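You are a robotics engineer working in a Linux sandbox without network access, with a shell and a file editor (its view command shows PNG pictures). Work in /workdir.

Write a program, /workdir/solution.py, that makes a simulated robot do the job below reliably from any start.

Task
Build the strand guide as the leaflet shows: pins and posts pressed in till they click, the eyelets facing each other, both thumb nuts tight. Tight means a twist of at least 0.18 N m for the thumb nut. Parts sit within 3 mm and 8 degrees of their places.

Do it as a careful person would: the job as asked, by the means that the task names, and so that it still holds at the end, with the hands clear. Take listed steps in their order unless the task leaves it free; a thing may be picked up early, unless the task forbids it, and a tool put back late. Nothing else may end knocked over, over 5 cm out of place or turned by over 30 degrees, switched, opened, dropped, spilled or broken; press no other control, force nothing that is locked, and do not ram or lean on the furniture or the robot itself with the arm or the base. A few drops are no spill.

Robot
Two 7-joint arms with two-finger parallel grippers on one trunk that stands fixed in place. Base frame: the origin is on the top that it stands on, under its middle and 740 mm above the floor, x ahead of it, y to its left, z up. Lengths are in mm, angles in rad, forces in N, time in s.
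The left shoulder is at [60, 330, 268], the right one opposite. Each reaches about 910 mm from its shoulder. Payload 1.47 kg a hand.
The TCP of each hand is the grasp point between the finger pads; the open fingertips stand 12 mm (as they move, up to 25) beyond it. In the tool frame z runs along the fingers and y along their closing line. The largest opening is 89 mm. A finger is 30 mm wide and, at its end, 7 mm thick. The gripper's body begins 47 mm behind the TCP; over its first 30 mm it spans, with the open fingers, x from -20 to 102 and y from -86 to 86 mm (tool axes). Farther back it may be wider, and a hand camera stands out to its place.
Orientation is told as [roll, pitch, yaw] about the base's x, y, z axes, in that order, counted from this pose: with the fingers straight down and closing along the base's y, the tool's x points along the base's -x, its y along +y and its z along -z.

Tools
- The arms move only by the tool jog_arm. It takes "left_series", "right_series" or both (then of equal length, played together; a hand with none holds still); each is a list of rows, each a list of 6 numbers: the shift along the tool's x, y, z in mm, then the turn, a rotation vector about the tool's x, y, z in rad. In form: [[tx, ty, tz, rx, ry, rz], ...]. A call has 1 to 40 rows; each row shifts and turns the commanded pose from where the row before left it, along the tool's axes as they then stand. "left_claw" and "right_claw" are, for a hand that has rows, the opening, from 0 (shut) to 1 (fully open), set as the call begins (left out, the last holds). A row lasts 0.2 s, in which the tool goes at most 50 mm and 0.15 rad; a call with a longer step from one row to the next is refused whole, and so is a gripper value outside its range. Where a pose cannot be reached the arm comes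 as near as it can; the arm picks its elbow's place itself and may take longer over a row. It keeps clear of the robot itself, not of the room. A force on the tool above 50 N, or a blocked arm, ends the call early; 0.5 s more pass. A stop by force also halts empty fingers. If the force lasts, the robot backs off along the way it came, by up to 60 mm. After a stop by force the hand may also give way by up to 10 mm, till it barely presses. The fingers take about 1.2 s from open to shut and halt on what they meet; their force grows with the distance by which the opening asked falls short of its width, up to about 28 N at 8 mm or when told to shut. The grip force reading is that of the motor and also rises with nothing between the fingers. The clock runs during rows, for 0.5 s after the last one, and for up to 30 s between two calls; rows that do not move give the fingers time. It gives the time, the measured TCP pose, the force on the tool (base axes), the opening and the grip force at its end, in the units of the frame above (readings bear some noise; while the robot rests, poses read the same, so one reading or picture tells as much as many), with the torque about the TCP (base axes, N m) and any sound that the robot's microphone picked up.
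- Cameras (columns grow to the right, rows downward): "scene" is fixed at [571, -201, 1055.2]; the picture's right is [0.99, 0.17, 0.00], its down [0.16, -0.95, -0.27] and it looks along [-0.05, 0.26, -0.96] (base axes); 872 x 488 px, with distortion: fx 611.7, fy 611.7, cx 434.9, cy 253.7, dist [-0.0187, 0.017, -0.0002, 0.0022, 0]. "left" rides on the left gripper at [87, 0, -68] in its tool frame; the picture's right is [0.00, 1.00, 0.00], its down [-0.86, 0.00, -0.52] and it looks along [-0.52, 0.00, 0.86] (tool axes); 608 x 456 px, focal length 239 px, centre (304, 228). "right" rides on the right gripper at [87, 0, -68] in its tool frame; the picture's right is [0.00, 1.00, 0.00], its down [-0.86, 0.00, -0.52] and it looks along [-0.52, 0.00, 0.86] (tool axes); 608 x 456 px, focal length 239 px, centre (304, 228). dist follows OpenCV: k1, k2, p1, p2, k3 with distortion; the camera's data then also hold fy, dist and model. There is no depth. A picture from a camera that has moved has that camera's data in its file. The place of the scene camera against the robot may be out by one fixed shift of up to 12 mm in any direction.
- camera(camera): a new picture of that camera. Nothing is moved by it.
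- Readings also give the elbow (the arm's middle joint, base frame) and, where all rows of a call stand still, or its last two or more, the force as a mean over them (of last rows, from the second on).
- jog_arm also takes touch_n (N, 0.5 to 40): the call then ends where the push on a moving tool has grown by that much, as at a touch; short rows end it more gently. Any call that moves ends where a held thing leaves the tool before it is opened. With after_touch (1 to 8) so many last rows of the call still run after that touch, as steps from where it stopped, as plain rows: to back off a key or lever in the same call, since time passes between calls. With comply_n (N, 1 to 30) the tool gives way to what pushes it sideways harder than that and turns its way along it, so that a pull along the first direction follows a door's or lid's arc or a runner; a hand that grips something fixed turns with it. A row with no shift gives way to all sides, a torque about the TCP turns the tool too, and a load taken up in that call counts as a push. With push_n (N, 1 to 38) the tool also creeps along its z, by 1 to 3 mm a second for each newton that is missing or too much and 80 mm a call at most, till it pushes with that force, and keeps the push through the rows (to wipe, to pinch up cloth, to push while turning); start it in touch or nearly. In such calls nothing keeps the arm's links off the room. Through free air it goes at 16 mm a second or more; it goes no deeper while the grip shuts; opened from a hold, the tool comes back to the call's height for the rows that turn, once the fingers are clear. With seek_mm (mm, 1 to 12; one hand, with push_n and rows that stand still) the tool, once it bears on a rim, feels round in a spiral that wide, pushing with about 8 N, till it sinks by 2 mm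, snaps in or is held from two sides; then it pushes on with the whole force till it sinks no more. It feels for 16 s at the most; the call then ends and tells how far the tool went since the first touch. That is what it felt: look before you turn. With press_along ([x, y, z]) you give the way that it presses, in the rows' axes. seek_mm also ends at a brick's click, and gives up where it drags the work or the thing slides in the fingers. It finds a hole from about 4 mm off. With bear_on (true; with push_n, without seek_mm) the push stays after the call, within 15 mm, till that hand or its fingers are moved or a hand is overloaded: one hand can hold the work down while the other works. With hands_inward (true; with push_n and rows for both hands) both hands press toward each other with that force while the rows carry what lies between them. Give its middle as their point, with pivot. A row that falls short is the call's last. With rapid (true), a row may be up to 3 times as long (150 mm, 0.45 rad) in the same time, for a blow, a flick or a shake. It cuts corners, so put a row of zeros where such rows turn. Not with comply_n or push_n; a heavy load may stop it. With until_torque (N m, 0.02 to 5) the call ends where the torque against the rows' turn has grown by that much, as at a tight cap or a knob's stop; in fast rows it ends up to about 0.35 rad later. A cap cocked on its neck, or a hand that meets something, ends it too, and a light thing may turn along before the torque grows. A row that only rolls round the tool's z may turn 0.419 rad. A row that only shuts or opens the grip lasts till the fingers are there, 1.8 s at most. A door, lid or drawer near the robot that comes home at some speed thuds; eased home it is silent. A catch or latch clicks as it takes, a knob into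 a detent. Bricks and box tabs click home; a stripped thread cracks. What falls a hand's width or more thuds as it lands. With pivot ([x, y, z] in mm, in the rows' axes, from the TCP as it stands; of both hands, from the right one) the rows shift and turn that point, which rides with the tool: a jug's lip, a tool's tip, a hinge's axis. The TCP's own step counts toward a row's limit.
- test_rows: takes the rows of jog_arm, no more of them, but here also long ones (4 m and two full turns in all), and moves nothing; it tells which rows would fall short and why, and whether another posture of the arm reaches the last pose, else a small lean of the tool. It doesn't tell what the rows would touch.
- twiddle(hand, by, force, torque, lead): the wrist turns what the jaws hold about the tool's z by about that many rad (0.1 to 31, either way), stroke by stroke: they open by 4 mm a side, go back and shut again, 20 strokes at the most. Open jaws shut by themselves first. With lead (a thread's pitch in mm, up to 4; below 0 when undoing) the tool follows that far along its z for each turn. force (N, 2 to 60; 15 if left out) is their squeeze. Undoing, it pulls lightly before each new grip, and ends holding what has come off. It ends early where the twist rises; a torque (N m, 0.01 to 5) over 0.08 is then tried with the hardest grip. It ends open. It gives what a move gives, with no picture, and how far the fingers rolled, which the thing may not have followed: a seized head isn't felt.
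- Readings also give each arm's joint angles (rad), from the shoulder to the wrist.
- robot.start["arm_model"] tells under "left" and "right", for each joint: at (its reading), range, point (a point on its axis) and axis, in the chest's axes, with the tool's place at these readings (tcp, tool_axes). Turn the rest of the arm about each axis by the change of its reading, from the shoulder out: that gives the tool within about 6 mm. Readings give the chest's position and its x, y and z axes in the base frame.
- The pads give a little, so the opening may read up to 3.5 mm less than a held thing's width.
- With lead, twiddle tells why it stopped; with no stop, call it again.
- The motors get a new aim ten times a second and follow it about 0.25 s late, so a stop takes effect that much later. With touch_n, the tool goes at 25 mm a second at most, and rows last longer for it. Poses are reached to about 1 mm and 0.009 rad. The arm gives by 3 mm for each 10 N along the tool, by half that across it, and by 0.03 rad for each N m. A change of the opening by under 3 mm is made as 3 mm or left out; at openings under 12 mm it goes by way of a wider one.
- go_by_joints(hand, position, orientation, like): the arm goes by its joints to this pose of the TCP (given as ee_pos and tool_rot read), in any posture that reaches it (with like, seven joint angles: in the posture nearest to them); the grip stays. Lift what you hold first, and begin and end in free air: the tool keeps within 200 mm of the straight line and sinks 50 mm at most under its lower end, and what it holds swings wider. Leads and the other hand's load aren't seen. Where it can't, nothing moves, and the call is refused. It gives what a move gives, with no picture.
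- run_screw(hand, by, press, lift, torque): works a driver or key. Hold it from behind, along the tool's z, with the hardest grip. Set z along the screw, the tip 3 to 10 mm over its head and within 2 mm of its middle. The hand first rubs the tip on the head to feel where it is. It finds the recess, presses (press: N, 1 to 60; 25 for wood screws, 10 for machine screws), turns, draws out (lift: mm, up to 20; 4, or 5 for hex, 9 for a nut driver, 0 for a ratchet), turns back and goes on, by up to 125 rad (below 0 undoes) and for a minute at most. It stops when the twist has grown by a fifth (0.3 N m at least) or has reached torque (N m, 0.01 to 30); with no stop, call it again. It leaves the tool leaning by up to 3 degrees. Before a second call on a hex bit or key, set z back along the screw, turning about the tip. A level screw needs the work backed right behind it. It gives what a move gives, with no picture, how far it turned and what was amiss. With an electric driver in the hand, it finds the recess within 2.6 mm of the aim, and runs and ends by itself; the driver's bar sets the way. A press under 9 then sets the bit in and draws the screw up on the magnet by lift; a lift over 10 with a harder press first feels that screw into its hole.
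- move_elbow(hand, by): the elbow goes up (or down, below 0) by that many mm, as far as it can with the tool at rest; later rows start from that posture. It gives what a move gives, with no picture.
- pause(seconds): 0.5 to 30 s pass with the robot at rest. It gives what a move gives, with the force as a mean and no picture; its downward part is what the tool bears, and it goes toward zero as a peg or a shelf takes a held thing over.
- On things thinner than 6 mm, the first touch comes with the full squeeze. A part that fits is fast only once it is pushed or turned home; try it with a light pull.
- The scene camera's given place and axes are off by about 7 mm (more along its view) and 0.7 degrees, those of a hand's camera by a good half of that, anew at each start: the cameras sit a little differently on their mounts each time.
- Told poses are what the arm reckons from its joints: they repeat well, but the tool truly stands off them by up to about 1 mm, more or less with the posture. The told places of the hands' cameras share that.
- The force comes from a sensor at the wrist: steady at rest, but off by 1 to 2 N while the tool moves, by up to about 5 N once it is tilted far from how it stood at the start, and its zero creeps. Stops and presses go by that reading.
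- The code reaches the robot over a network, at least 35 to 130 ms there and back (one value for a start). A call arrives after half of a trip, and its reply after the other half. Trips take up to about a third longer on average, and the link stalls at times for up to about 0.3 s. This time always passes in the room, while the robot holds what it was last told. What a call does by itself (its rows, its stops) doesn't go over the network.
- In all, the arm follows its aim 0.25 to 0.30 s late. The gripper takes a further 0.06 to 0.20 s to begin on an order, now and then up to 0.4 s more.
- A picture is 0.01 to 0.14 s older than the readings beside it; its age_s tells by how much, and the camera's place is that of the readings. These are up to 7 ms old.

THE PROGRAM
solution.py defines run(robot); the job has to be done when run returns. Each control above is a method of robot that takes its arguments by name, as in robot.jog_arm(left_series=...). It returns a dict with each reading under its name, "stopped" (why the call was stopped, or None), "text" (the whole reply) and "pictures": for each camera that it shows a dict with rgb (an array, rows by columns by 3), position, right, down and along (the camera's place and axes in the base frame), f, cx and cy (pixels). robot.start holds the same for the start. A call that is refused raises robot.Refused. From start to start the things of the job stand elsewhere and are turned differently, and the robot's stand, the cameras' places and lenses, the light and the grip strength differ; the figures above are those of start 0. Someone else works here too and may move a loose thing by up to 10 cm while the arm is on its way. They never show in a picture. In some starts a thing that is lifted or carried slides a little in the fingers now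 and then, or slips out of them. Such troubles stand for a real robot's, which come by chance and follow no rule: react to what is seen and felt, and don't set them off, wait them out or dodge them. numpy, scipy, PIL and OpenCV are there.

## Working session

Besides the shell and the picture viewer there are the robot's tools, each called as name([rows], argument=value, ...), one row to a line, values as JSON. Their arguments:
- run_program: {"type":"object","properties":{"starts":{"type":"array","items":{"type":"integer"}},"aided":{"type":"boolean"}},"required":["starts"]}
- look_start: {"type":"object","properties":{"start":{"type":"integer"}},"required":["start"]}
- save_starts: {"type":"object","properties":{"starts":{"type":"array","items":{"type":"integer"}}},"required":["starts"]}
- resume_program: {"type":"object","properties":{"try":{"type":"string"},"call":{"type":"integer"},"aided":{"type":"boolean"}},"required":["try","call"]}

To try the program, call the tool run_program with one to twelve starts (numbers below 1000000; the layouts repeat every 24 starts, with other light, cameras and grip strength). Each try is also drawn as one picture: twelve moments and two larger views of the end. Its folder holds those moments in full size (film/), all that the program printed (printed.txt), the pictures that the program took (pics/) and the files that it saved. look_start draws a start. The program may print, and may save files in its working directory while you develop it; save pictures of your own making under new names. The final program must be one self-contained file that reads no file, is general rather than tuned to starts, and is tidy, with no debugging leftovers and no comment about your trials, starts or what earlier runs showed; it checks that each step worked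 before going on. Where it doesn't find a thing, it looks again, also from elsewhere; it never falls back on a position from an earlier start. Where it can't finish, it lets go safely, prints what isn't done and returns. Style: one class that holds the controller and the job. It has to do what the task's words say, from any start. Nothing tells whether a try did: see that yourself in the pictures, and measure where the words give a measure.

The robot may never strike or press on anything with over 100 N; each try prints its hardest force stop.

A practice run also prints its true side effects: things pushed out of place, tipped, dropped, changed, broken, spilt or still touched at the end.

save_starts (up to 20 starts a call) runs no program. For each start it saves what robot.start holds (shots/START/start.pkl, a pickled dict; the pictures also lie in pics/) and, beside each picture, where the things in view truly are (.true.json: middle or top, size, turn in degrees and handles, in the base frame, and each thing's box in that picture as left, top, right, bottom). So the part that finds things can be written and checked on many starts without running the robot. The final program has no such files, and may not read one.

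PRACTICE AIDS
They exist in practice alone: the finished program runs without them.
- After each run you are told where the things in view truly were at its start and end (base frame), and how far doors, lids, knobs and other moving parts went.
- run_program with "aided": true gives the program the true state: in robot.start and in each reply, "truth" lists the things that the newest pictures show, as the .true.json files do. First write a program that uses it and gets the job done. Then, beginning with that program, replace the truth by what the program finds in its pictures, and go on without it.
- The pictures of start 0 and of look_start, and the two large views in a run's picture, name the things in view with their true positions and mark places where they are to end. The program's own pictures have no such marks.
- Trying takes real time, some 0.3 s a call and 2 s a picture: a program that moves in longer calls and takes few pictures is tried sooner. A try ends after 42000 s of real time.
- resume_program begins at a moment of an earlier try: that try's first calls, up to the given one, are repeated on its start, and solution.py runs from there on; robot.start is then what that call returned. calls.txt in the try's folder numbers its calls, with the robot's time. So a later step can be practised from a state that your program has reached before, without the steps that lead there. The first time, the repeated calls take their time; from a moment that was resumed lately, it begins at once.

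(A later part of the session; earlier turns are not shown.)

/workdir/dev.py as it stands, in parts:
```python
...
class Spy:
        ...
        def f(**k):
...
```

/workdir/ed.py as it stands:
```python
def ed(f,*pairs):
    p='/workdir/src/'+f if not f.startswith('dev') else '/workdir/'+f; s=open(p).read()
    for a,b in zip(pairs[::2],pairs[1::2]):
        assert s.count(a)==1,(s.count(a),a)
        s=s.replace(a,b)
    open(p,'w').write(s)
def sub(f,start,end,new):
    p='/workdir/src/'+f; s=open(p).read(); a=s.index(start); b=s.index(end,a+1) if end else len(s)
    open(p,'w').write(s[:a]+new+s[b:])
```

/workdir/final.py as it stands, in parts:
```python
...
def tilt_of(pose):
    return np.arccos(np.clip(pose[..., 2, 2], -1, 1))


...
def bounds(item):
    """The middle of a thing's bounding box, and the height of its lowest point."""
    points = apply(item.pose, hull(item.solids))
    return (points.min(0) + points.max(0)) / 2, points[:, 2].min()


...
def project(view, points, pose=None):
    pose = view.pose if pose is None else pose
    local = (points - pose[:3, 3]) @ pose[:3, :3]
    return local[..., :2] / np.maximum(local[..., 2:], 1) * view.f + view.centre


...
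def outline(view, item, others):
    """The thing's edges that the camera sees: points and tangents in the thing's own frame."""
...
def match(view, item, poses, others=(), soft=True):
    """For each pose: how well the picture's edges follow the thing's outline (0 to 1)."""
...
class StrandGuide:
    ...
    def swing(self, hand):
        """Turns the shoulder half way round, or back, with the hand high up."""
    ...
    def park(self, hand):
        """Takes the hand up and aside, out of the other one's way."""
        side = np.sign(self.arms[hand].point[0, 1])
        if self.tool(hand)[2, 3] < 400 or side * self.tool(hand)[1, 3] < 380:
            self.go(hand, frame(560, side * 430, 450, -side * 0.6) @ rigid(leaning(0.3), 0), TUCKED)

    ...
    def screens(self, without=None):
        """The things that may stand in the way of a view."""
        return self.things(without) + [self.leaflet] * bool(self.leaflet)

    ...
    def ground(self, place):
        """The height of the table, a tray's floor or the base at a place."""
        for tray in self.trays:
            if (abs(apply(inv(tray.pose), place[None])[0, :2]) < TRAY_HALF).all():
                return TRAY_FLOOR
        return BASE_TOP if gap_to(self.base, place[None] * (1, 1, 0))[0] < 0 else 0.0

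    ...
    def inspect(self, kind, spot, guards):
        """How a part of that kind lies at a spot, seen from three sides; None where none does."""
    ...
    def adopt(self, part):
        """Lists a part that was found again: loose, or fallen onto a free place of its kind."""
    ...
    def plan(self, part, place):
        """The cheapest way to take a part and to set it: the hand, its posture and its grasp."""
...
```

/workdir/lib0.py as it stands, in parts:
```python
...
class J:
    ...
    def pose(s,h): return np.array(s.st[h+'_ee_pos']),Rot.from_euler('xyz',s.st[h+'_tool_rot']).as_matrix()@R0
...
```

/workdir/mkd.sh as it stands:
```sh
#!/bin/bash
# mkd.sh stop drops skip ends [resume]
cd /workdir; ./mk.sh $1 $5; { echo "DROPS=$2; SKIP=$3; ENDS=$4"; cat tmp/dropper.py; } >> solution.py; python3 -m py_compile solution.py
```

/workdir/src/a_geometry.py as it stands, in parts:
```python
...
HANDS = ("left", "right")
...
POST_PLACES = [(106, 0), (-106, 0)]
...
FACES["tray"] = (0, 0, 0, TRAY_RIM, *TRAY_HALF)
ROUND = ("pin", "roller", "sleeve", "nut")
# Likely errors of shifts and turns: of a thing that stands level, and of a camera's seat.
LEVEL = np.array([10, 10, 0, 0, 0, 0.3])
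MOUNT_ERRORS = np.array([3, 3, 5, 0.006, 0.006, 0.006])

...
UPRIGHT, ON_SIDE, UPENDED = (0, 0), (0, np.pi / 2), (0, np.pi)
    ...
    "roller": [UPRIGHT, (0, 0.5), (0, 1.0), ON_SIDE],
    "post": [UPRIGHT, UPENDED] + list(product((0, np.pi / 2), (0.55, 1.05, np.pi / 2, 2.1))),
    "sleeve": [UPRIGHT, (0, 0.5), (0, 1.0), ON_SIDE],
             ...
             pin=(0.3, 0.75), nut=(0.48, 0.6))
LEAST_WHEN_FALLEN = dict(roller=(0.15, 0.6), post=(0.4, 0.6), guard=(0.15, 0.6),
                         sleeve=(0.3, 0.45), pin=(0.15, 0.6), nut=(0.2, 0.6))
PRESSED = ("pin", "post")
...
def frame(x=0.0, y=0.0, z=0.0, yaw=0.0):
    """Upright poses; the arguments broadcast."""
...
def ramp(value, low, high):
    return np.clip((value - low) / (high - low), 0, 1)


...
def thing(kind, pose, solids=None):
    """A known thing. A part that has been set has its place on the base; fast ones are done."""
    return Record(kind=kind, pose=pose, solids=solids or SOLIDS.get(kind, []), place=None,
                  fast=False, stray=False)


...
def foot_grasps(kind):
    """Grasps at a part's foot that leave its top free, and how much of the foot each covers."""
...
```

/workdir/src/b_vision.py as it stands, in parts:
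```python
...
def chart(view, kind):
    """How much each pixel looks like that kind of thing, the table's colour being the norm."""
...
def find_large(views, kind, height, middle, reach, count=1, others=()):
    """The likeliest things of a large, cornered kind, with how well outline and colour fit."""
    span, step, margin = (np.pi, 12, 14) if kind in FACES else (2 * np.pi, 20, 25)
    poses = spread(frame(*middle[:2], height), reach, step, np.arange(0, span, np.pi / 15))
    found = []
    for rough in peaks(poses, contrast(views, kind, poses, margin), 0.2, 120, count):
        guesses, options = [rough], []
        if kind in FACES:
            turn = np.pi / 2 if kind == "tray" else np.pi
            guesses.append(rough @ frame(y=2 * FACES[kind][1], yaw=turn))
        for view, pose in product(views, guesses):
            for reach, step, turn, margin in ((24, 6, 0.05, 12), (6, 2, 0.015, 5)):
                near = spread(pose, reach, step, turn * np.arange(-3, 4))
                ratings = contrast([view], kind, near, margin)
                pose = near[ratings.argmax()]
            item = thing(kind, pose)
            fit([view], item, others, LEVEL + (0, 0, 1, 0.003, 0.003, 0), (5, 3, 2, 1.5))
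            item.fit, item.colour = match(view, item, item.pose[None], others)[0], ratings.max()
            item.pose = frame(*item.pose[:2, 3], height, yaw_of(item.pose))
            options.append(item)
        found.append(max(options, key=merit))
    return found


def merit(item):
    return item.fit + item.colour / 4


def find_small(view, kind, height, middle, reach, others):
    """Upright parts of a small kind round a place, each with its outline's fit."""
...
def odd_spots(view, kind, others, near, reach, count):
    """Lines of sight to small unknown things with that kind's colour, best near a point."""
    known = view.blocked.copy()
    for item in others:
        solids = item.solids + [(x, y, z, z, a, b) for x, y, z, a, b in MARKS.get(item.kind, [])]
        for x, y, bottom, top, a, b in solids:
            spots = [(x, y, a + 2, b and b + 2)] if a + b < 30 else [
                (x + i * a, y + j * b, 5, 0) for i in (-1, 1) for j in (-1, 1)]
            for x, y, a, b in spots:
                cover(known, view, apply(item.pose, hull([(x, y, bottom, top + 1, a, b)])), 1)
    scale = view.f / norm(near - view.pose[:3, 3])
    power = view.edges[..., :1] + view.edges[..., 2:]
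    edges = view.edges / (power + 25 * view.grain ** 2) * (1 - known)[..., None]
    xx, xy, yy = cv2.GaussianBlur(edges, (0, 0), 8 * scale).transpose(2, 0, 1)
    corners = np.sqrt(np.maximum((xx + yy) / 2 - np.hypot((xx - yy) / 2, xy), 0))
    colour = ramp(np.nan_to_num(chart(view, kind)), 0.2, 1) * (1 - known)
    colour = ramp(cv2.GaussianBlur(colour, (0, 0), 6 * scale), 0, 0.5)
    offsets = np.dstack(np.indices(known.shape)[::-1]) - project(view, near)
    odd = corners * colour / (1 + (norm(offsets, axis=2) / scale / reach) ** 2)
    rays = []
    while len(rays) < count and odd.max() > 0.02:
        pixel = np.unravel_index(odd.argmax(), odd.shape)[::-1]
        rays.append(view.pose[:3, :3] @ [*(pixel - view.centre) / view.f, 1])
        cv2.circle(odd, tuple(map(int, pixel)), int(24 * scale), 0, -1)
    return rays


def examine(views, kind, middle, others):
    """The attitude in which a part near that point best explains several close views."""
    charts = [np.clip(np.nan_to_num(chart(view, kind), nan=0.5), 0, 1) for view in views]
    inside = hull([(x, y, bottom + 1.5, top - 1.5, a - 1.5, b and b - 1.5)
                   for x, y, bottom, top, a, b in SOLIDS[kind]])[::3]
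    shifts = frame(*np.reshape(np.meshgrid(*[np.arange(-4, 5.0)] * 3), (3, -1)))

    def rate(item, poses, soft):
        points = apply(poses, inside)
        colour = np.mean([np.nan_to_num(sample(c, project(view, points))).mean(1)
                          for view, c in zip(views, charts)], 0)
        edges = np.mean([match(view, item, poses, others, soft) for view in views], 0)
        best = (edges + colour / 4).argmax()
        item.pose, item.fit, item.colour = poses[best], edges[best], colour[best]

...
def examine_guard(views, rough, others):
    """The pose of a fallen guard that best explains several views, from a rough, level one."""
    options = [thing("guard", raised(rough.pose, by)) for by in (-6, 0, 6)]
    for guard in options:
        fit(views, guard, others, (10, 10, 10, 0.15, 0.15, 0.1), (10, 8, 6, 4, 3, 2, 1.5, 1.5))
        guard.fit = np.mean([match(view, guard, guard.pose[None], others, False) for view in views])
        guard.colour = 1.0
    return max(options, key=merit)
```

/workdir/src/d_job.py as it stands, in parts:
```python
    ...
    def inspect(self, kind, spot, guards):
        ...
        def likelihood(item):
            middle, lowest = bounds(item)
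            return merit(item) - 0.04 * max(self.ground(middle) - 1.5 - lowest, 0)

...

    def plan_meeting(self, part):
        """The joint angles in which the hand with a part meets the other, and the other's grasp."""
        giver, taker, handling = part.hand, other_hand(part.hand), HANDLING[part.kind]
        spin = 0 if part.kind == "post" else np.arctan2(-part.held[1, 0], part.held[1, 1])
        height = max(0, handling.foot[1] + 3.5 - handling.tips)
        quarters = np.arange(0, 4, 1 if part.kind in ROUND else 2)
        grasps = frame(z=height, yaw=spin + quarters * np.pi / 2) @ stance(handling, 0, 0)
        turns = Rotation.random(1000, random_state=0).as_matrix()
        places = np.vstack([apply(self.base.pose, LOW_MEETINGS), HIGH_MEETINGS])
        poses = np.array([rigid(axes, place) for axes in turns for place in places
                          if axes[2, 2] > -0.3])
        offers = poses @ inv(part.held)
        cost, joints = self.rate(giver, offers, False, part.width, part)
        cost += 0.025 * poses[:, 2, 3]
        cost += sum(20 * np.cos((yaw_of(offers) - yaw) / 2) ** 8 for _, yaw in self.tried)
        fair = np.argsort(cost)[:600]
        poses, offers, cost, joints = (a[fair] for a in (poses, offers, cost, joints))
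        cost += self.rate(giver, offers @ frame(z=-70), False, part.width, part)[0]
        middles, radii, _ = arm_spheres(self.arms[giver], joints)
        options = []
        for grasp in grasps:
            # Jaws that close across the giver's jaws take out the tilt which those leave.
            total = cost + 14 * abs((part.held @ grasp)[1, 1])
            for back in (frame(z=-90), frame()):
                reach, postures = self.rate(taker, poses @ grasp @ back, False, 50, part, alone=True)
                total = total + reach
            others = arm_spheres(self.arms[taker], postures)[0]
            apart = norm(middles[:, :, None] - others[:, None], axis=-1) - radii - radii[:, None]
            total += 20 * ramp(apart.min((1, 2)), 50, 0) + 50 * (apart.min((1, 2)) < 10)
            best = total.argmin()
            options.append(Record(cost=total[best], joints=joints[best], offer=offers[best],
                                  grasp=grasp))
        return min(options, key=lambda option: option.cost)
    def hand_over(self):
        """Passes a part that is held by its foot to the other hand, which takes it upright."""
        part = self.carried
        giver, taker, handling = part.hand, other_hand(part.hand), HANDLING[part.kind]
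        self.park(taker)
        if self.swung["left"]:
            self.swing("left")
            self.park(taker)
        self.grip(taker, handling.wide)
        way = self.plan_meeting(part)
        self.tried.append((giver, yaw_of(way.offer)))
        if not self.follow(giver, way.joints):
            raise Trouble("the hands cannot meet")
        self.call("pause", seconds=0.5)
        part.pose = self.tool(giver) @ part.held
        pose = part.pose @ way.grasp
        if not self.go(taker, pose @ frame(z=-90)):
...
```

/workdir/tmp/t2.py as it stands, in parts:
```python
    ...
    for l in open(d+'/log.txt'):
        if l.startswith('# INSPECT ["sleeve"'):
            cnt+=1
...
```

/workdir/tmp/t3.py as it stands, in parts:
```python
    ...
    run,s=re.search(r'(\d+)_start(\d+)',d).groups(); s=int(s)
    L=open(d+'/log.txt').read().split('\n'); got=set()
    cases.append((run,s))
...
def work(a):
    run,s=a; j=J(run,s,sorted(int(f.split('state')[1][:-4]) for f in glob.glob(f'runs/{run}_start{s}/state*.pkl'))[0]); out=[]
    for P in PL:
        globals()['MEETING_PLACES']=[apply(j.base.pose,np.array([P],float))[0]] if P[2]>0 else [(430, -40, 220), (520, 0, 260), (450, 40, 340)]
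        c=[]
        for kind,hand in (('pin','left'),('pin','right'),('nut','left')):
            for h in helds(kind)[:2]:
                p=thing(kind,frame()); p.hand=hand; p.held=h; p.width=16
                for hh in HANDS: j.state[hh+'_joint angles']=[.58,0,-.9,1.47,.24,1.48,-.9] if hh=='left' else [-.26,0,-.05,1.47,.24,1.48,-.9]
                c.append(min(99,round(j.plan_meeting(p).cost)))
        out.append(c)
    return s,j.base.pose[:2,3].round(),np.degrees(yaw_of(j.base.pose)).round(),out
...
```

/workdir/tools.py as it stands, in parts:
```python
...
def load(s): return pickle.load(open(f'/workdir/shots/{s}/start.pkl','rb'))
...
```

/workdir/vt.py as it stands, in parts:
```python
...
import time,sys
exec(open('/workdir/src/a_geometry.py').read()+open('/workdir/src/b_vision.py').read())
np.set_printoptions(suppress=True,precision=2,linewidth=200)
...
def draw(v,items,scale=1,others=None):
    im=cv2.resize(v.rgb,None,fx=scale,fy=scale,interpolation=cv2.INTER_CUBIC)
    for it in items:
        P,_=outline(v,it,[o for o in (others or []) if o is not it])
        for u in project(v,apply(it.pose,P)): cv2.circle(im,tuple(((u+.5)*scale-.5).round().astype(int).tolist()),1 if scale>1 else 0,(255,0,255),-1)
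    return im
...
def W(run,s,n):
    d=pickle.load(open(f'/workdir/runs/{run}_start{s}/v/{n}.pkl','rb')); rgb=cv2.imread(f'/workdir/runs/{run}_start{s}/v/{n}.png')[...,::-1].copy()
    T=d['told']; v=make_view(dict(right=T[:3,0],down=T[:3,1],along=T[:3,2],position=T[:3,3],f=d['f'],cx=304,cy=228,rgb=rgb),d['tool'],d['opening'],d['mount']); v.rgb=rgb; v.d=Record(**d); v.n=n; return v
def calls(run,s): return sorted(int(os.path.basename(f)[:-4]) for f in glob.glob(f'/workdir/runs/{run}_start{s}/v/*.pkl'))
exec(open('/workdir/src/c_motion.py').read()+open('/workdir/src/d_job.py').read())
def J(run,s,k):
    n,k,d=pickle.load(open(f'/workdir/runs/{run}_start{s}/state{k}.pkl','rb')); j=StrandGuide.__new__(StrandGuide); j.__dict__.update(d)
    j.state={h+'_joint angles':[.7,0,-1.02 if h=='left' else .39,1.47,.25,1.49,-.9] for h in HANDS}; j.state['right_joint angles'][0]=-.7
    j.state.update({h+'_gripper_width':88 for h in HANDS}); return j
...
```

```bash
cd /workdir; cat > tmp/t4.py <<'E'
exec(open('vt.py').read())
import json,copy
from multiprocessing import Pool
cases=[]
for d in sorted(glob.glob('runs/03[2-7]_start*')):
    run,s=d[5:8],int(d.split('start')[1]); last=None
    if not os.path.exists(d+'/log.txt'): continue
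    for l in open(d+'/log.txt'):
        if l.startswith('# INSPECT'):
            c=(run,s,*json.loads(l[10:]))
            if (run,s,c[4])==('035',23,[1272,1275,1278]): c=(*c[:6],[701,284,16],149,0)
            if c[6] is None or c[2]=='guard' or len(c[4])<3: continue
            if last is not None and norm(np.subtract(last,c[6]))<1.5 and c[7] in (0,100): continue
            last=c[6]
            if c[2]=='pin' and c[7]==100 and len(cases)%5: continue
            if c[2]=='roller' and c[7] in (0,180): continue
            cases.append(c)
print(len(cases))
_ex=examine
def work(c):
    run,s,kind,n,views,spot,cen,tilt,yaw=c
    j=J(run,s,sorted(int(f.split('state')[1][:-4]) for f in glob.glob(f'runs/{run}_start{s}/state*.pkl'))[0]); vs=[W(run,s,k) for k in views]
    for v in vs: v.hand=v.d.hand
    j.parts,j.base=[p for p in vs[0].d.parts if p.kind!='rack'],vs[0].d.base; it=iter(vs); j.look_down=lambda *a: next(it)
    got=[]
    def ex(*a): o=_ex(*a); got.extend(o); return o
    globals()['examine']=ex
    j.inspect(kind,np.array(spot),[])
    return c,[dict(tilt=np.degrees(tilt_of(o.pose)),fit=o.fit,col=o.colour,err=bounds(o)[0]-cen,below=j.ground(bounds(o)[0])-bounds(o)[1],
        N=[len(outline(v,o,j.screens())[0]) for v in vs],m=[match(v,o,o.pose[None],j.screens(),False)[0] for v in vs]) for o in got]
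with Pool(2) as p: R=p.map(work,cases,1)
pickle.dump(R,open('tmp/opts.pkl','wb'))
E
time OMP_NUM_THREADS=1 timeout 570 python3 - < tmp/t4.py
```

```text
64
real	2m52.446s
user	5m35.781s
sys	0m1.023s
```

```bash
cd /workdir; cat > tmp/t5.py <<'E'
import pickle,numpy as np
R=pickle.load(open('tmp/opts.pkl','rb'))
def good(c,o):
    t=c[7]; d=abs(o['tilt']-t)
    if c[2] in('roller','sleeve'): d=min(d,abs(180-o['tilt']-t))
    return d<16 and np.linalg.norm(o['err'])<5.5
def test(name,f,verbose=False):
    bad=[];M=[]
    for c,os in R:
        sc=np.array([f(o,os) for o in os]); g=np.array([good(c,o) for o in os])
        if not g.any():
            if verbose: print('  no good option',c[:3],c[7])
            continue
        m=sc[g].max()-sc[~g].max() if (~g).any() else 1; M.append(m)
        if m<0.015: bad.append((c[2],c[1],c[7],round(os[np.where(~g,sc,-9).argmax()]['tilt']),round(float(m),3)))
    print(name,'wrong',sum(m<0 for m in M),'p10 %.3f'%np.percentile(M,10),bad)
pen=lambda o:o['col']/4-0.04*max(o['below']-1.5,0)
test('now',lambda o,os:o['fit']+pen(o),True)
for b in (0,0.1):
  for p in (0.25,0.5,0.75,1):
    test('b%.1f p%.2f'%(b,p),lambda o,os:(o['fit']-b)*(sum(o['N'])/np.mean([sum(x['N']) for x in os]))**p+pen(o))
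E
python3 - < tmp/t5.py | cut -c1-330
```

```text
  no good option ('035', 22, 'pin') 71
now wrong 1 p10 0.057 [('nut', 22, 180, 0, 0.001), ('nut', 23, 149, 38, 0.004), ('nut', 2, 148, 33, -0.018), ('nut', 2, 148, 31, 0.006), ('nut', 7, 150, 32, 0.004)]
b0.0 p0.25 wrong 0 p10 0.074 []
b0.0 p0.50 wrong 0 p10 0.110 []
b0.0 p0.75 wrong 0 p10 0.101 []
b0.0 p1.00 wrong 1 p10 0.066 [('nut', 2, 0, 180, -0.012)]
b0.1 p0.25 wrong 0 p10 0.064 []
b0.1 p0.50 wrong 0 p10 0.100 []
b0.1 p0.75 wrong 0 p10 0.110 []
b0.1 p1.00 wrong 0 p10 0.106 []
```

```bash
cd /workdir; python3 - <<'E'
from ed import *
ed('b_vision.py','''            options.append(item)
    return options


def examine_guard''','''            options.append(item)
    # Of two outlines that fit equally well, the longer one explains more.
    lengths = np.array([1 + sum(len(outline(view, item, others)[0]) for view in views)
                        for item in options])
    for item, length in zip(options, lengths):
        item.evidence = item.fit * np.sqrt(length / lengths.mean()) + item.colour / 4
    return options


def examine_guard''','''        guard.colour = 1.0
''','''        guard.colour, guard.evidence = 1.0, guard.fit
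''','''"""The attitude in which a part near that point best explains several close views."""''','''"""The attitudes of a part near that point, with how well they explain several close views."""''')
ed('d_job.py','return merit(item) - 0.04 * max','return item.evidence - 0.04 * max',
'cost, joints = self.rate(giver, offers, False, part.width, part)','cost, joints = self.rate(giver, offers, swung[giver], part.width, part)',
'offers @ frame(z=-70), False, part.width','offers @ frame(z=-70), swung[giver], part.width',
'''                reach, postures = self.rate(taker, poses @ grasp @ back, False, 50, part, alone=True)''','''                reach, postures = self.rate(taker, poses @ grasp @ back, swung[taker], 50, part, True)''',
'def plan_meeting(self, part):','def plan_meeting(self, part, swung):')
ed('a_geometry.py','nut=(0.2, 0.6))','nut=(0.26, 0.6))')
E
cat > tmp/t3.py <<'E'
exec(open('vt.py').read())
import re
from multiprocessing import Pool
cases=[('033',16),('033',19),('033',21),('035',14),('035',4),('037',7)]
def helds(kind):
    G,sh=foot_grasps(kind); out=[]
    for want in ((1.57,4.71) if kind!='nut' else (3.0,)):
        lean=np.arctan2(G[:,0,2],-G[:,2,2])%(2*np.pi); k=(abs(lean-want)-sh*0.3).argmin(); out.append(inv(G[k]))
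    return out
def work(a):
    run,s=a; j=J(run,s,sorted(int(f.split('state')[1][:-4]) for f in glob.glob(f'runs/{run}_start{s}/state*.pkl'))[0]); out=[]
    for sw in (False,True):
        c=[]
        for kind,hand in (('pin','left'),('pin','right'),('nut','left')):
            for h in helds(kind)[:2]:
                p=thing(kind,frame()); p.hand=hand; p.held=h; p.width=16
                for hh in HANDS: j.state[hh+'_joint angles']=([2.7,-.3,-2.7,1.47,0,1.48,0] if sw else [.58,0,-.9,1.47,.24,1.48,-.9]) if hh=='left' else [-.26,0,-.05,1.47,.24,1.48,-.9]
                t=time.time(); w=j.plan_meeting(p,dict(left=sw,right=False)); c.append((min(99,round(w.cost)),int((w.offer@h)[2,3])))
        out.append(c)
    return s,round(time.time()-t,1),out
with Pool(2) as p:
    for s,t,out in p.map(work,cases):
        print(s,t,out[0],'| swung',out[1])
E
time OMP_NUM_THREADS=1 python3 - < tmp/t3.py
```

```text
16 1.2 [(27, 230), (7, 160), (27, 160), (5, 160), (31, 230)] | swung [(25, 160), (4, 160), (24, 160), (6, 160), (21, 160)]
19 1.1 [(26, 160), (6, 160), (26, 160), (6, 230), (23, 190)] | swung [(24, 160), (4, 160), (24, 160), (6, 160), (22, 160)]
21 1.2 [(26, 160), (7, 160), (27, 160), (4, 160), (31, 230)] | swung [(23, 160), (5, 160), (24, 160), (5, 160), (22, 190)]
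14 1.2 [(25, 160), (6, 160), (25, 160), (5, 160), (22, 190)] | swung [(23, 160), (5, 160), (24, 160), (6, 160), (21, 160)]
4 1.2 [(25, 160), (7, 160), (25, 160), (4, 160), (31, 230)] | swung [(23, 160), (5, 160), (24, 160), (5, 160), (22, 160)]
7 1.2 [(26, 160), (6, 160), (27, 160), (5, 160), (30, 230)] | swung [(25, 160), (4, 160), (24, 160), (6, 160), (21, 160)]
real	0m36.723s
user	1m10.973s
sys	0m0.942s
```

```bash
cd /workdir; python3 - <<'E'
from ed import *
ed('d_job.py','def plan_meeting(self, part, swung):','def plan_meeting(self, part):',
'''        spin = 0 if part.kind == "post"''','''        swung = self.swung
        spin = 0 if part.kind == "post"''',
'''        if self.swung["left"]:
            self.swing("left")
            self.park(taker)
''','')
E
cp -r src src_038; ./mkd.sh 99 "[5,10,11,12,13,15,16]" "[]" "[]"
```

```text
(no output)
```

run_program(starts=[13,23,6], aided=true)

```text
start 13: the program ran to its end; ended at 1881 s after 1108 calls; force stops 0; side effects: none; picture: runs/038_start13/film.png
truly, at the start (base frame, mm): strand guide base middle [446.0, 162.0, 29.0], turned 45.0 degrees; grooved roller middle [271.0, -292.0, 11.0], turned 33.0 degrees; grooved roller middle [338.0, -248.0, 11.0], turned 33.0 degrees; grooved roller middle [405.0, -204.0, 11.0], turned 33.0 degrees; grooved roller middle [263.0, -208.0, 11.0], turned 33.0 degrees; grooved roller middle [330.0, -164.0, 11.0], turned 33.0 degrees; spacer sleeve middle [787.0, 215.0, 15.0], turned 54.0 degrees; spacer sleeve middle [825.0, 267.0, 15.0], turned 54.0 degrees; roller guard middle [682.0, 331.0, 33.0], turned 54.0 degrees; axle pin middle [164.0, -166.0, 25.0], turned 33.0 degrees; axle pin middle [205.0, -138.0, 25.0], turned 33.0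 degrees; axle pin middle [247.0, -111.0, 25.0], turned 33.0 degrees; axle pin middle [289.0, -83.0, 25.0], turned 33.0 degrees; axle pin middle [331.0, -56.0, 25.0], turned 33.0 degrees; eyelet post middle [733.0, 251.0, 22.0], turned 54.0 degrees; thumb nut middle [742.0, 170.0, 12.0], turned 54.0 degrees
truly, at the end (base frame, mm): strand guide base middle [446.0, 163.0, 29.0], turned 45.0 degrees; grooved roller middle [415.0, 109.0, 31.0], turned 88.0 degrees; grooved roller middle [458.0, 151.0, 31.0], turned -132.0 degrees; grooved roller middle [413.0, 154.0, 31.0], turned 28.0 degrees; grooved roller middle [500.0, 193.0, 31.0], turned -152.0 degrees; grooved roller middle [456.0, 196.0, 31.0], turned -5.0 degrees; spacer sleeve middle [477.0, 239.0, 29.0], turned 57.0 degrees; spacer sleeve middle [370.0, 134.0, 29.0], turned 7.0 degrees; roller guard middle [444.0, 165.0, 52.0], turned 45.0 degrees; axle pin middle [414.0, 109.0, 28.0], turned -162.0 degrees; axle pin middle [457.0, 151.0, 28.0], turned -61.0 degrees; axle pin middle [500.0, 193.0, 28.0], turned -62.0 degrees; axle pin middle [413.0, 154.0, 28.0], turned 18.0 degrees; axle pin middle [455.0, 196.0, 28.0], turned 148.0 degrees; eyelet post middle [521.0, 237.0, 25.0], turned -135.0 degrees; thumb nut middle [477.0, 239.0, 53.0], turned -88.0 degrees
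Setback: the roller has left the fingers.
Setback: the roller is not where it was.
Setback: the post has left the fingers.
Setback: the hand cannot get over its place.
Setback: the hand cannot get over its place.
Setback: the hand cannot get over its place.
Setback: the post has left the fingers.
Setback: the sleeve has left the fingers.
Setback: the fingers missed the sleeve.
Setback: the sleeve had to be laid in the open first.
Setback: the sleeve has left the fingers.
Setback: the nut has left the fingers.
Setback: the nut has left the fingers.
t=1881 calls=1108

start 23: the program ran to its end; ended at 5025 s after 3262 calls; force stops 0; side effects: none; picture: runs/038_start23/film.png
truly, at the start (base frame, mm): strand guide base middle [445.0, 119.0, 29.0], turned 39.0 degrees; grooved roller middle [293.0, -283.0, 11.0], turned 49.0 degrees; grooved roller middle [345.0, -222.0, 11.0], turned 49.0 degrees; grooved roller middle [398.0, -162.0, 11.0], turned 49.0 degrees; grooved roller middle [262.0, -203.0, 11.0], turned 49.0 degrees; grooved roller middle [315.0, -143.0, 11.0], turned 49.0 degrees; spacer sleeve middle [770.0, 232.0, 15.0], turned 60.0 degrees; spacer sleeve middle [802.0, 287.0, 15.0], turned 60.0 degrees; roller guard middle [654.0, 337.0, 33.0], turned 60.0 degrees; axle pin middle [155.0, -189.0, 25.0], turned 49.0 degrees; axle pin middle [188.0, -152.0, 25.0], turned 49.0 degrees; axle pin middle [221.0, -114.0, 25.0], turned 49.0 degrees; axle pin middle [254.0, -76.0, 25.0], turned 49.0 degrees; axle pin middle [287.0, -39.0, 25.0], turned 49.0 degrees; eyelet post middle [712.0, 262.0, 22.0], turned 60.0 degrees; thumb nut middle [729.0, 182.0, 12.0], turned 60.0 degrees
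truly, at the end (base frame, mm): strand guide base middle [445.0, 119.0, 29.0], turned 39.0 degrees; grooved roller middle [409.0, 68.0, 32.0], turned 97.0 degrees; grooved roller middle [502.0, 144.0, 31.0], turned 118.0 degrees; grooved roller middle [458.0, 150.0, 31.0], turned 41.0 degrees; grooved roller middle [455.0, 106.0, 31.0], turned 149.0 degrees; grooved roller middle [411.0, 112.0, 31.0], turned 97.0 degrees; spacer sleeve middle [770.0, 232.0, 15.0], turned 60.0 degrees; spacer sleeve middle [802.0, 287.0, 15.0], turned 60.0 degrees; roller guard middle [654.0, 337.0, 33.0], turned 59.0 degrees; axle pin middle [408.0, 68.0, 29.0], turned 8.0 degrees; axle pin middle [455.0, 106.0, 28.0], turned -42.0 degrees; axle pin middle [502.0, 144.0, 28.0], turned -45.0 degrees; axle pin middle [411.0, 113.0, 28.0], turned 88.0 degrees; axle pin middle [457.0, 150.0, 28.0], turned 48.0 degrees; eyelet post middle [527.0, 185.0, 25.0], turned 39.0 degrees; thumb nut middle [729.0, 182.0, 12.0], turned 60.0 degrees
Setback: the roller has left the fingers.
Setback: the post has left the fingers.
Setback: the post had to be laid in the open first.
Setback: the post has left the fingers.
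Setback: no loose post is in sight.
Setback: no loose post is in sight.
Setback: no loose post is in sight.
Setback: no loose post is in sight.
Setback: no loose post is in sight.
Setback: no loose post is in sight.
Setback: no loose post is in sight.
Setback: no loose post is in sight.
Setback: no loose post is in sight.
Setback: no loose post is in sight.
Setback: no loose post is in sight.
Setback: no loose post is in sight.
Setback: no loose post is in sight.
Setback: no loose post is in sight.
Setback: no loose post is in sight.
Setback: no loose post is in sight.
Setback: no loose post is in sight.
Setback: no loose post is in sight.
Setback: no loose post is in sight.
Setback: no loose post is in sight.
Setback: no loose post is in sight.
Setback: no loose post is in sight.
Setback: no loose post is in sight.
Stopped: the post could not be set. Not done: post, sleeve, sleeve, guard, nut, nut.
t=5025 calls=3262

start 6: the program ran to its end; ended at 2003 s after 1119 calls; force stops 0; side effects: none; picture: runs/038_start6/film.png
truly, at the start (base frame, mm): strand guide base middle [343.0, 117.0, 29.0], turned 51.0 degrees; grooved roller middle [209.0, -282.0, 11.0], turned 46.0 degrees; grooved roller middle [265.0, -224.0, 11.0], turned 46.0 degrees; grooved roller middle [320.0, -166.0, 11.0], turned 46.0 degrees; grooved roller middle [183.0, -201.0, 11.0], turned 46.0 degrees; grooved roller middle [238.0, -143.0, 11.0], turned 46.0 degrees; spacer sleeve middle [719.0, 179.0, 15.0], turned 54.0 degrees; spacer sleeve middle [756.0, 231.0, 15.0], turned 54.0 degrees; roller guard middle [614.0, 296.0, 33.0], turned 54.0 degrees; axle pin middle [76.0, -182.0, 25.0], turned 46.0 degrees; axle pin middle [111.0, -146.0, 25.0], turned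 46.0 degrees; axle pin middle [146.0, -110.0, 25.0], turned 46.0 degrees; axle pin middle [180.0, -74.0, 25.0], turned 46.0 degrees; axle pin middle [215.0, -38.0, 25.0], turned 46.0 degrees; eyelet post middle [664.0, 216.0, 22.0], turned 54.0 degrees; thumb nut middle [673.0, 135.0, 12.0], turned 54.0 degrees
truly, at the end (base frame, mm): strand guide base middle [342.0, 117.0, 29.0], turned 51.0 degrees; grooved roller middle [318.0, 60.0, 31.0], turned 36.0 degrees; grooved roller middle [393.0, 154.0, 31.0], turned -133.0 degrees; grooved roller middle [311.0, 104.0, 31.0], turned 127.0 degrees; grooved roller middle [355.0, 107.0, 31.0], turned 27.0 degrees; grooved roller middle [349.0, 151.0, 31.0], turned 39.0 degrees; spacer sleeve middle [365.0, 195.0, 29.0], turned -49.0 degrees; spacer sleeve middle [271.0, 79.0, 29.0], turned -171.0 degrees; roller guard middle [341.0, 119.0, 52.0], turned 51.0 degrees; axle pin middle [318.0, 60.0, 28.0], turned -14.0 degrees; axle pin middle [355.0, 107.0, 28.0], turned 47.0 degrees; axle pin middle [393.0, 153.0, 28.0], turned -64.0 degrees; axle pin middle [311.0, 104.0, 28.0], turned 98.0 degrees; axle pin middle [348.0, 151.0, 28.0], turned 66.0 degrees; eyelet post middle [409.0, 199.0, 25.0], turned 50.0 degrees; thumb nut middle [365.0, 195.0, 53.0], turned -155.0 degrees
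Setback: the pin has left the fingers.
Setback: the roller has left the fingers.
Setback: the roller has left the fingers.
Setback: the roller has left the fingers.
Setback: the post has left the fingers.
Setback: the post had to be laid in the open first.
Setback: the post has left the fingers.
Setback: the post had to be laid in the open first.
Setback: the sleeve has left the fingers.
Setback: the sleeve has left the fingers.
Setback: the sleeve had to be laid in the open first.
Setback: the nut has left the fingers.
Setback: the nut has left the fingers.
t=2003 calls=1119
```

```bash
cd /workdir; awk '/==== step 11/,0' runs/038_start23/log.txt | grep "^# [psTdh]" | cut -c1-150 | head -24; awk '/==== step 11/,0' runs/038_start23/log.txt | grep -B3 -A2 "dropping" | cut -c1-150
```

```text
# plan post(747.8 322.5 5.0 62.2° f0.41) left True cost 19.9 lean 0.00 head -118 set
# held post true-est [-221.5 -137.2    3.3] tilt 0 yaw 39.0
# dropping post
# TROUBLE the post has left the fingers
# stray post [437.5 128.4  32. ] None None None
# stray post [459.4 124.7  32. ] None None None
# stray post [430.9 107.3  32. ] None None None
# TROUBLE no loose post is in sight
# stray post [439.  130.2  32. ] None None None
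# stray post [460.9 126.6  32. ] None None None
# stray post [431.6 107.6  32. ] None None None
# TROUBLE no loose post is in sight
# stray post [438.3 131.1  32. ] None None None
# stray post [460.6 129.9  32. ] None None None
# stray post [431.4 108.3  32. ] None None None
# TROUBLE no loose post is in sight
# stray post [438.2 130.   32. ] None None None
# stray post [460.6 128.8  32. ] None None None
# stray post [436.5 108.3  32. ] None None None
# TROUBLE no loose post is in sight
# stray post [438.4 130.1  32. ] None None None
# stray post [460.9 128.9  32. ] None None None
# stray post [431.7 107.9  32. ] None None None
# TROUBLE no loose post is in sight
# held post true-est [-221.5 -137.2    3.3] tilt 0 yaw 39.0
539 750s go_by l  [481.8 140.2 129.4] F[-0.5  1.3  0.2] w26.4 [2.77, -0.08, -2.49, 2.33, 0.58, 0.71, -1.73]  
540 751s pause l  [481.8 140.  129.4] F[-0.6  1.2  0.2] w26.4   
# dropping post
541 752s jog_a l {'claw': 1.0} [473.5 132.5 133.1] F[-0.4  1.3  0.1] w88.7   
# TROUBLE the post has left the fingers
```

View /workdir/runs/038_start23/film.png

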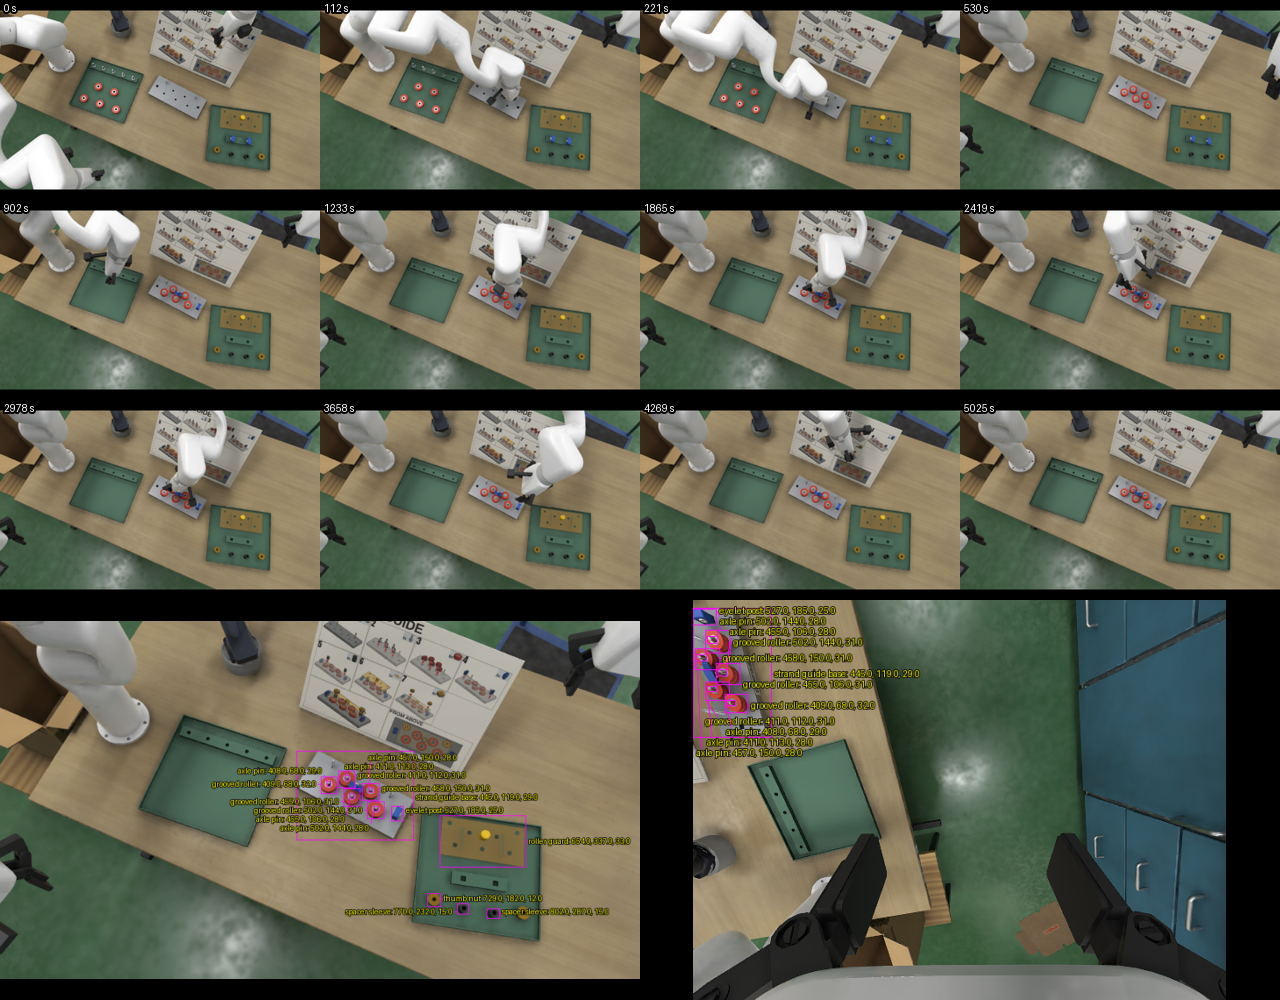

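```bash
cd /workdir; cat > tmp/t1.py <<'E'
exec(open('vt.py').read())
import json
rows=[]
for run,s,i in (('038',23,2),('035',14,None)):
    L=[json.loads(l[10:]) for l in open(f'runs/{run}_start{s}/log.txt') if l.startswith('# INSPECT ["post"')]
    c=L[i] if i is not None else L[-1]
    kind,n,views,spot,c,tilt,yaw=c; ims=[]; print(run,s,n,views,spot)
    for k in views:
        v=W(run,s,k); u=project(v,np.array(spot)+[0,0,10]).astype(int); ims.append(cv2.resize(v.rgb[u[1]-70:u[1]+70,u[0]-70:u[0]+70],None,fx=3,fy=3,interpolation=cv2.INTER_CUBIC))
    rows.append(np.hstack(ims))
cv2.imwrite('tmp/o.png',np.vstack(rows)[...,::-1])
E
OMP_NUM_THREADS=1 python3 - < tmp/t1.py
```

```text
038 23 549 [552, 555, 558] [437.5437753977095, 128.38895431516366, 32.0]
035 14 922 [925, 928, 931] [436.2790073007272, 78.86319286855739, 32.0]
```

View /workdir/tmp/o.png

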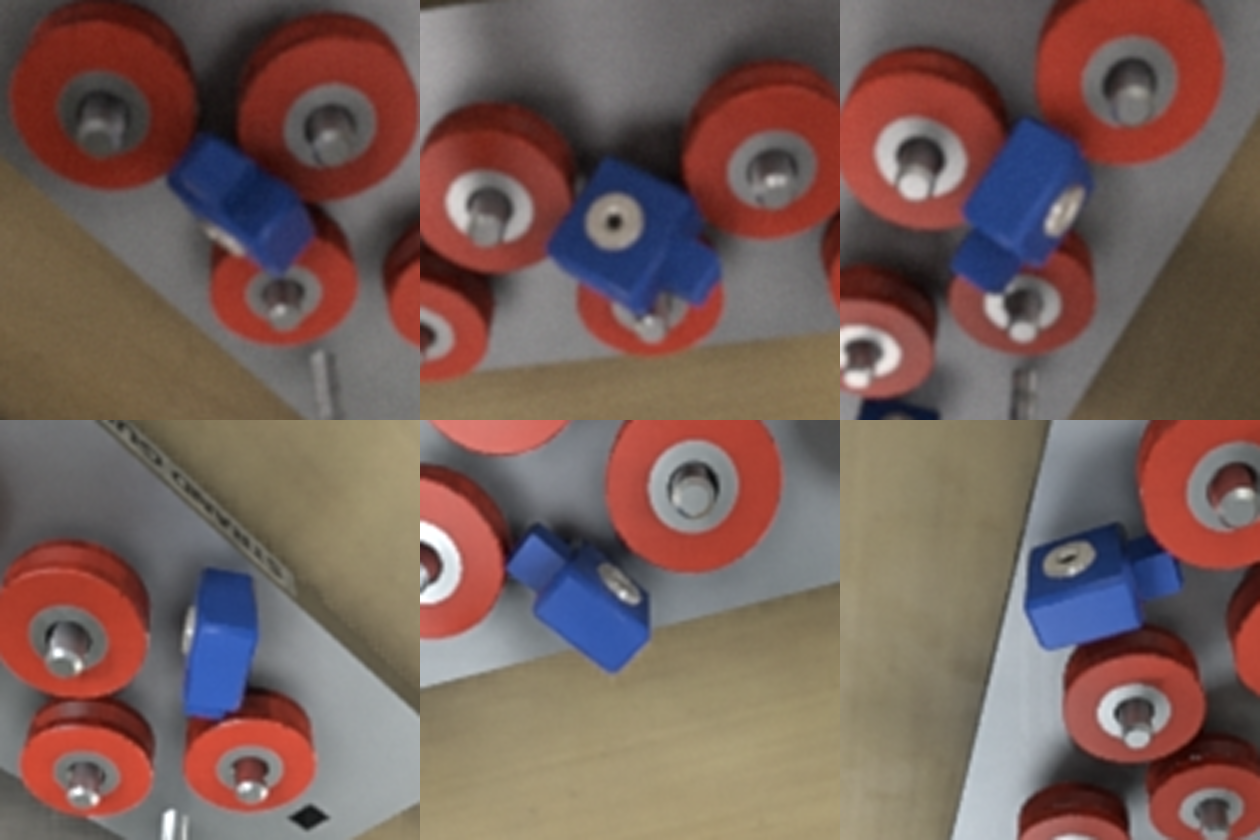

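```bash
cd /workdir; python3 - <<'E'
from ed import *
ed('b_vision.py','''    for item in others:
        solids = item.solids + [(x, y, z''','''    for item in others:
        if kind in UNMISTAKABLE and item.kind not in (kind, "base"):
            continue
        solids = item.solids + [(x, y, z''')
ed('a_geometry.py','''ROUND = ("pin", "roller", "sleeve", "nut")
''','''ROUND = ("pin", "roller", "sleeve", "nut")
# Parts whose colour no other kind has.
UNMISTAKABLE = ("roller", "post", "sleeve")
''','''    "post": [UPRIGHT, UPENDED] + list(product((0, np.pi / 2), (0.55, 1.05, np.pi / 2, 2.1))),''',
'''    "post": [UPRIGHT, UPENDED, *product(np.arange(4) * np.pi / 4, (0.55, 1.05, np.pi / 2, 2.1, 2.6))],''')
E
cat > tmp/t6.py <<'E'
exec(open('vt.py').read())
import json
_ex=examine; rows=[]
for run,s,i in (('038',23,2),('035',14,-1)):
    L=[json.loads(l[10:]) for l in open(f'runs/{run}_start{s}/log.txt') if l.startswith('# INSPECT ["post"')]
    kind,n,views,spot,c,tilt,yaw=L[i]
    j=J(run,s,11); vs=[W(run,s,k) for k in views]
    for v in vs: v.hand=v.d.hand
    j.parts,j.base=vs[0].d.parts,vs[0].d.base; it=iter(vs); j.look_down=lambda *a: next(it)
    got=[]
    def ex(*a): print('middle',a[2]); o=_ex(*a); got.extend(o); return o
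    examine=ex; t=time.time(); p=j.inspect(kind,np.array(spot),[]); print(time.time()-t)
    got.sort(key=lambda o:-o.evidence); print([(round(np.degrees(tilt_of(o.pose))),round(float(o.fit),2),round(float(o.colour),2)) for o in got[:5]],bounds(got[0]))
    ims=[]
    for v in vs:
        u=project(v,np.array(spot)+[0,0,10]).astype(int)*3; ims.append(draw(v,[got[0]],3,j.screens())[u[1]-150:u[1]+150,u[0]-150:u[0]+150])
    rows.append(np.hstack(ims))
    if p:
        j.adopt(p); w=j.plan(p,POST_PLACES[1]); print(w.cost,w.purpose,w.hand,w.wide)
cv2.imwrite('tmp/o.png',np.vstack(rows)[...,::-1])
E
OMP_NUM_THREADS=1 python3 - < tmp/t6.py
```

```text
middle [437.04 129.29  29.21]
19.66944408416748
[(123, 0.4, 0.97), (109, 0.33, 0.94), (59, 0.39, 0.78), (48, 0.39, 0.78), (53, 0.37, 0.72)] (array([442.42, 122.32,  43.12]), np.float64(26.73450322002588))
middle [436.95  77.73  29.29]
21.375066995620728
[(0, 0.45, 0.76), (180, 0.32, 0.91), (91, 0.34, 0.65), (61, 0.3, 0.91), (164, 0.28, 0.85)] (array([427.41,  76.77,  26.71]), np.float64(10.007856998687075))
```

View /workdir/tmp/o.png

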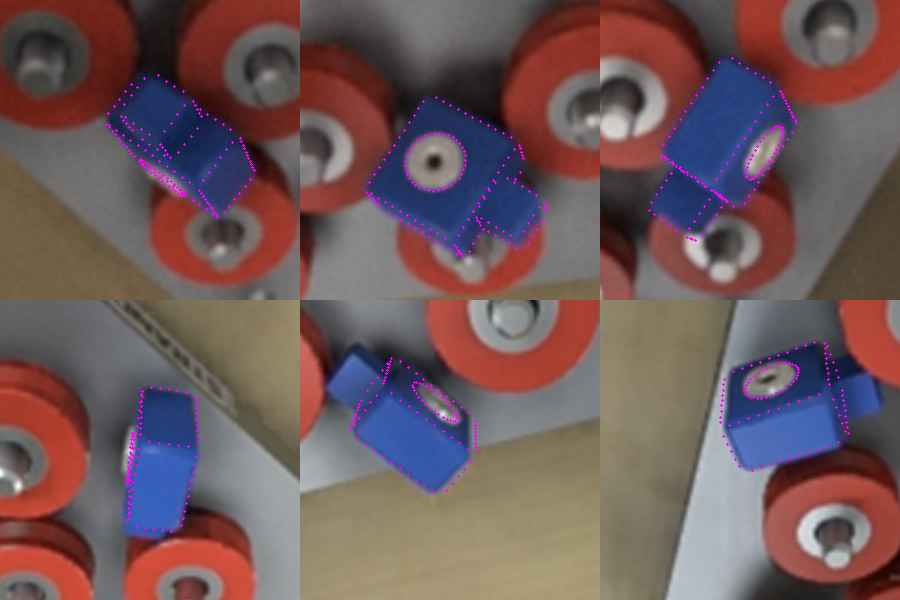

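```bash
cd /workdir; python3 - <<'E'
from ed import *
sub('b_vision.py','    colour = ramp(np.nan_to_num(chart(view, kind)), 0.2, 1)','def examine(','''    colour = ramp(np.nan_to_num(chart(view, kind)), 0.2, 1) * (1 - known)
    pixels = np.dstack(np.indices(known.shape)[::-1])
    odd = corners * ramp(cv2.GaussianBlur(colour, (0, 0), 6 * scale), 0, 0.5)
    odd /= 1 + (norm(pixels - project(view, near), axis=2) / scale / reach) ** 2
    rays = []
    while len(rays) < count and odd.max() > 0.02:
        pixel = pixels[np.unravel_index(odd.argmax(), odd.shape)]
        odd[norm(pixels - pixel, axis=2) < 24 * scale] = 0
        for _ in range(3 if kind in UNMISTAKABLE else 0):
            close = norm(pixels - pixel, axis=2) < 25 * scale
            pixel = np.average(pixels[close], 0, colour[close] + 1e-6)
        rays.append(view.pose[:3, :3] @ [*(pixel - view.centre) / view.f, 1])
    return rays


''')
ed('a_geometry.py','post=(0.4, 0.6), guard=(0.15','post=(0.25, 0.6), guard=(0.15')
E
OMP_NUM_THREADS=1 python3 - < tmp/t6.py; (time OMP_NUM_THREADS=1 timeout 480 python3 - < tmp/t4.py) 2>&1 | grep -v "^$\|user\|sys"; python3 - < tmp/t5.py | cut -c1-330 | grep "no good\|b0.0 p0.50"
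```

```text
middle [442.32 122.38  40.99]
21.155624866485596
[(122, 0.4, 0.96), (124, 0.4, 0.97), (135, 0.32, 0.94), (109, 0.32, 0.94), (47, 0.38, 0.77)] (array([442.51, 122.33,  43.14]), np.float64(26.93642582525604))
36.775299333270276 free left 31.327334750780913
middle [424.33  77.55  32.96]
22.284916639328003
[(91, 0.45, 0.96), (91, 0.45, 0.96), (0, 0.45, 0.76), (180, 0.32, 0.91), (164, 0.28, 0.86)] (array([422.33,  77.09,  32.06]), np.float64(19.35378815314195))
72.13361037874412 free right 23.314229163600395
64
real	3m45.350s
  no good option ('035', 22, 'pin') 71
b0.0 p0.50 wrong 0 p10 0.114 []
```

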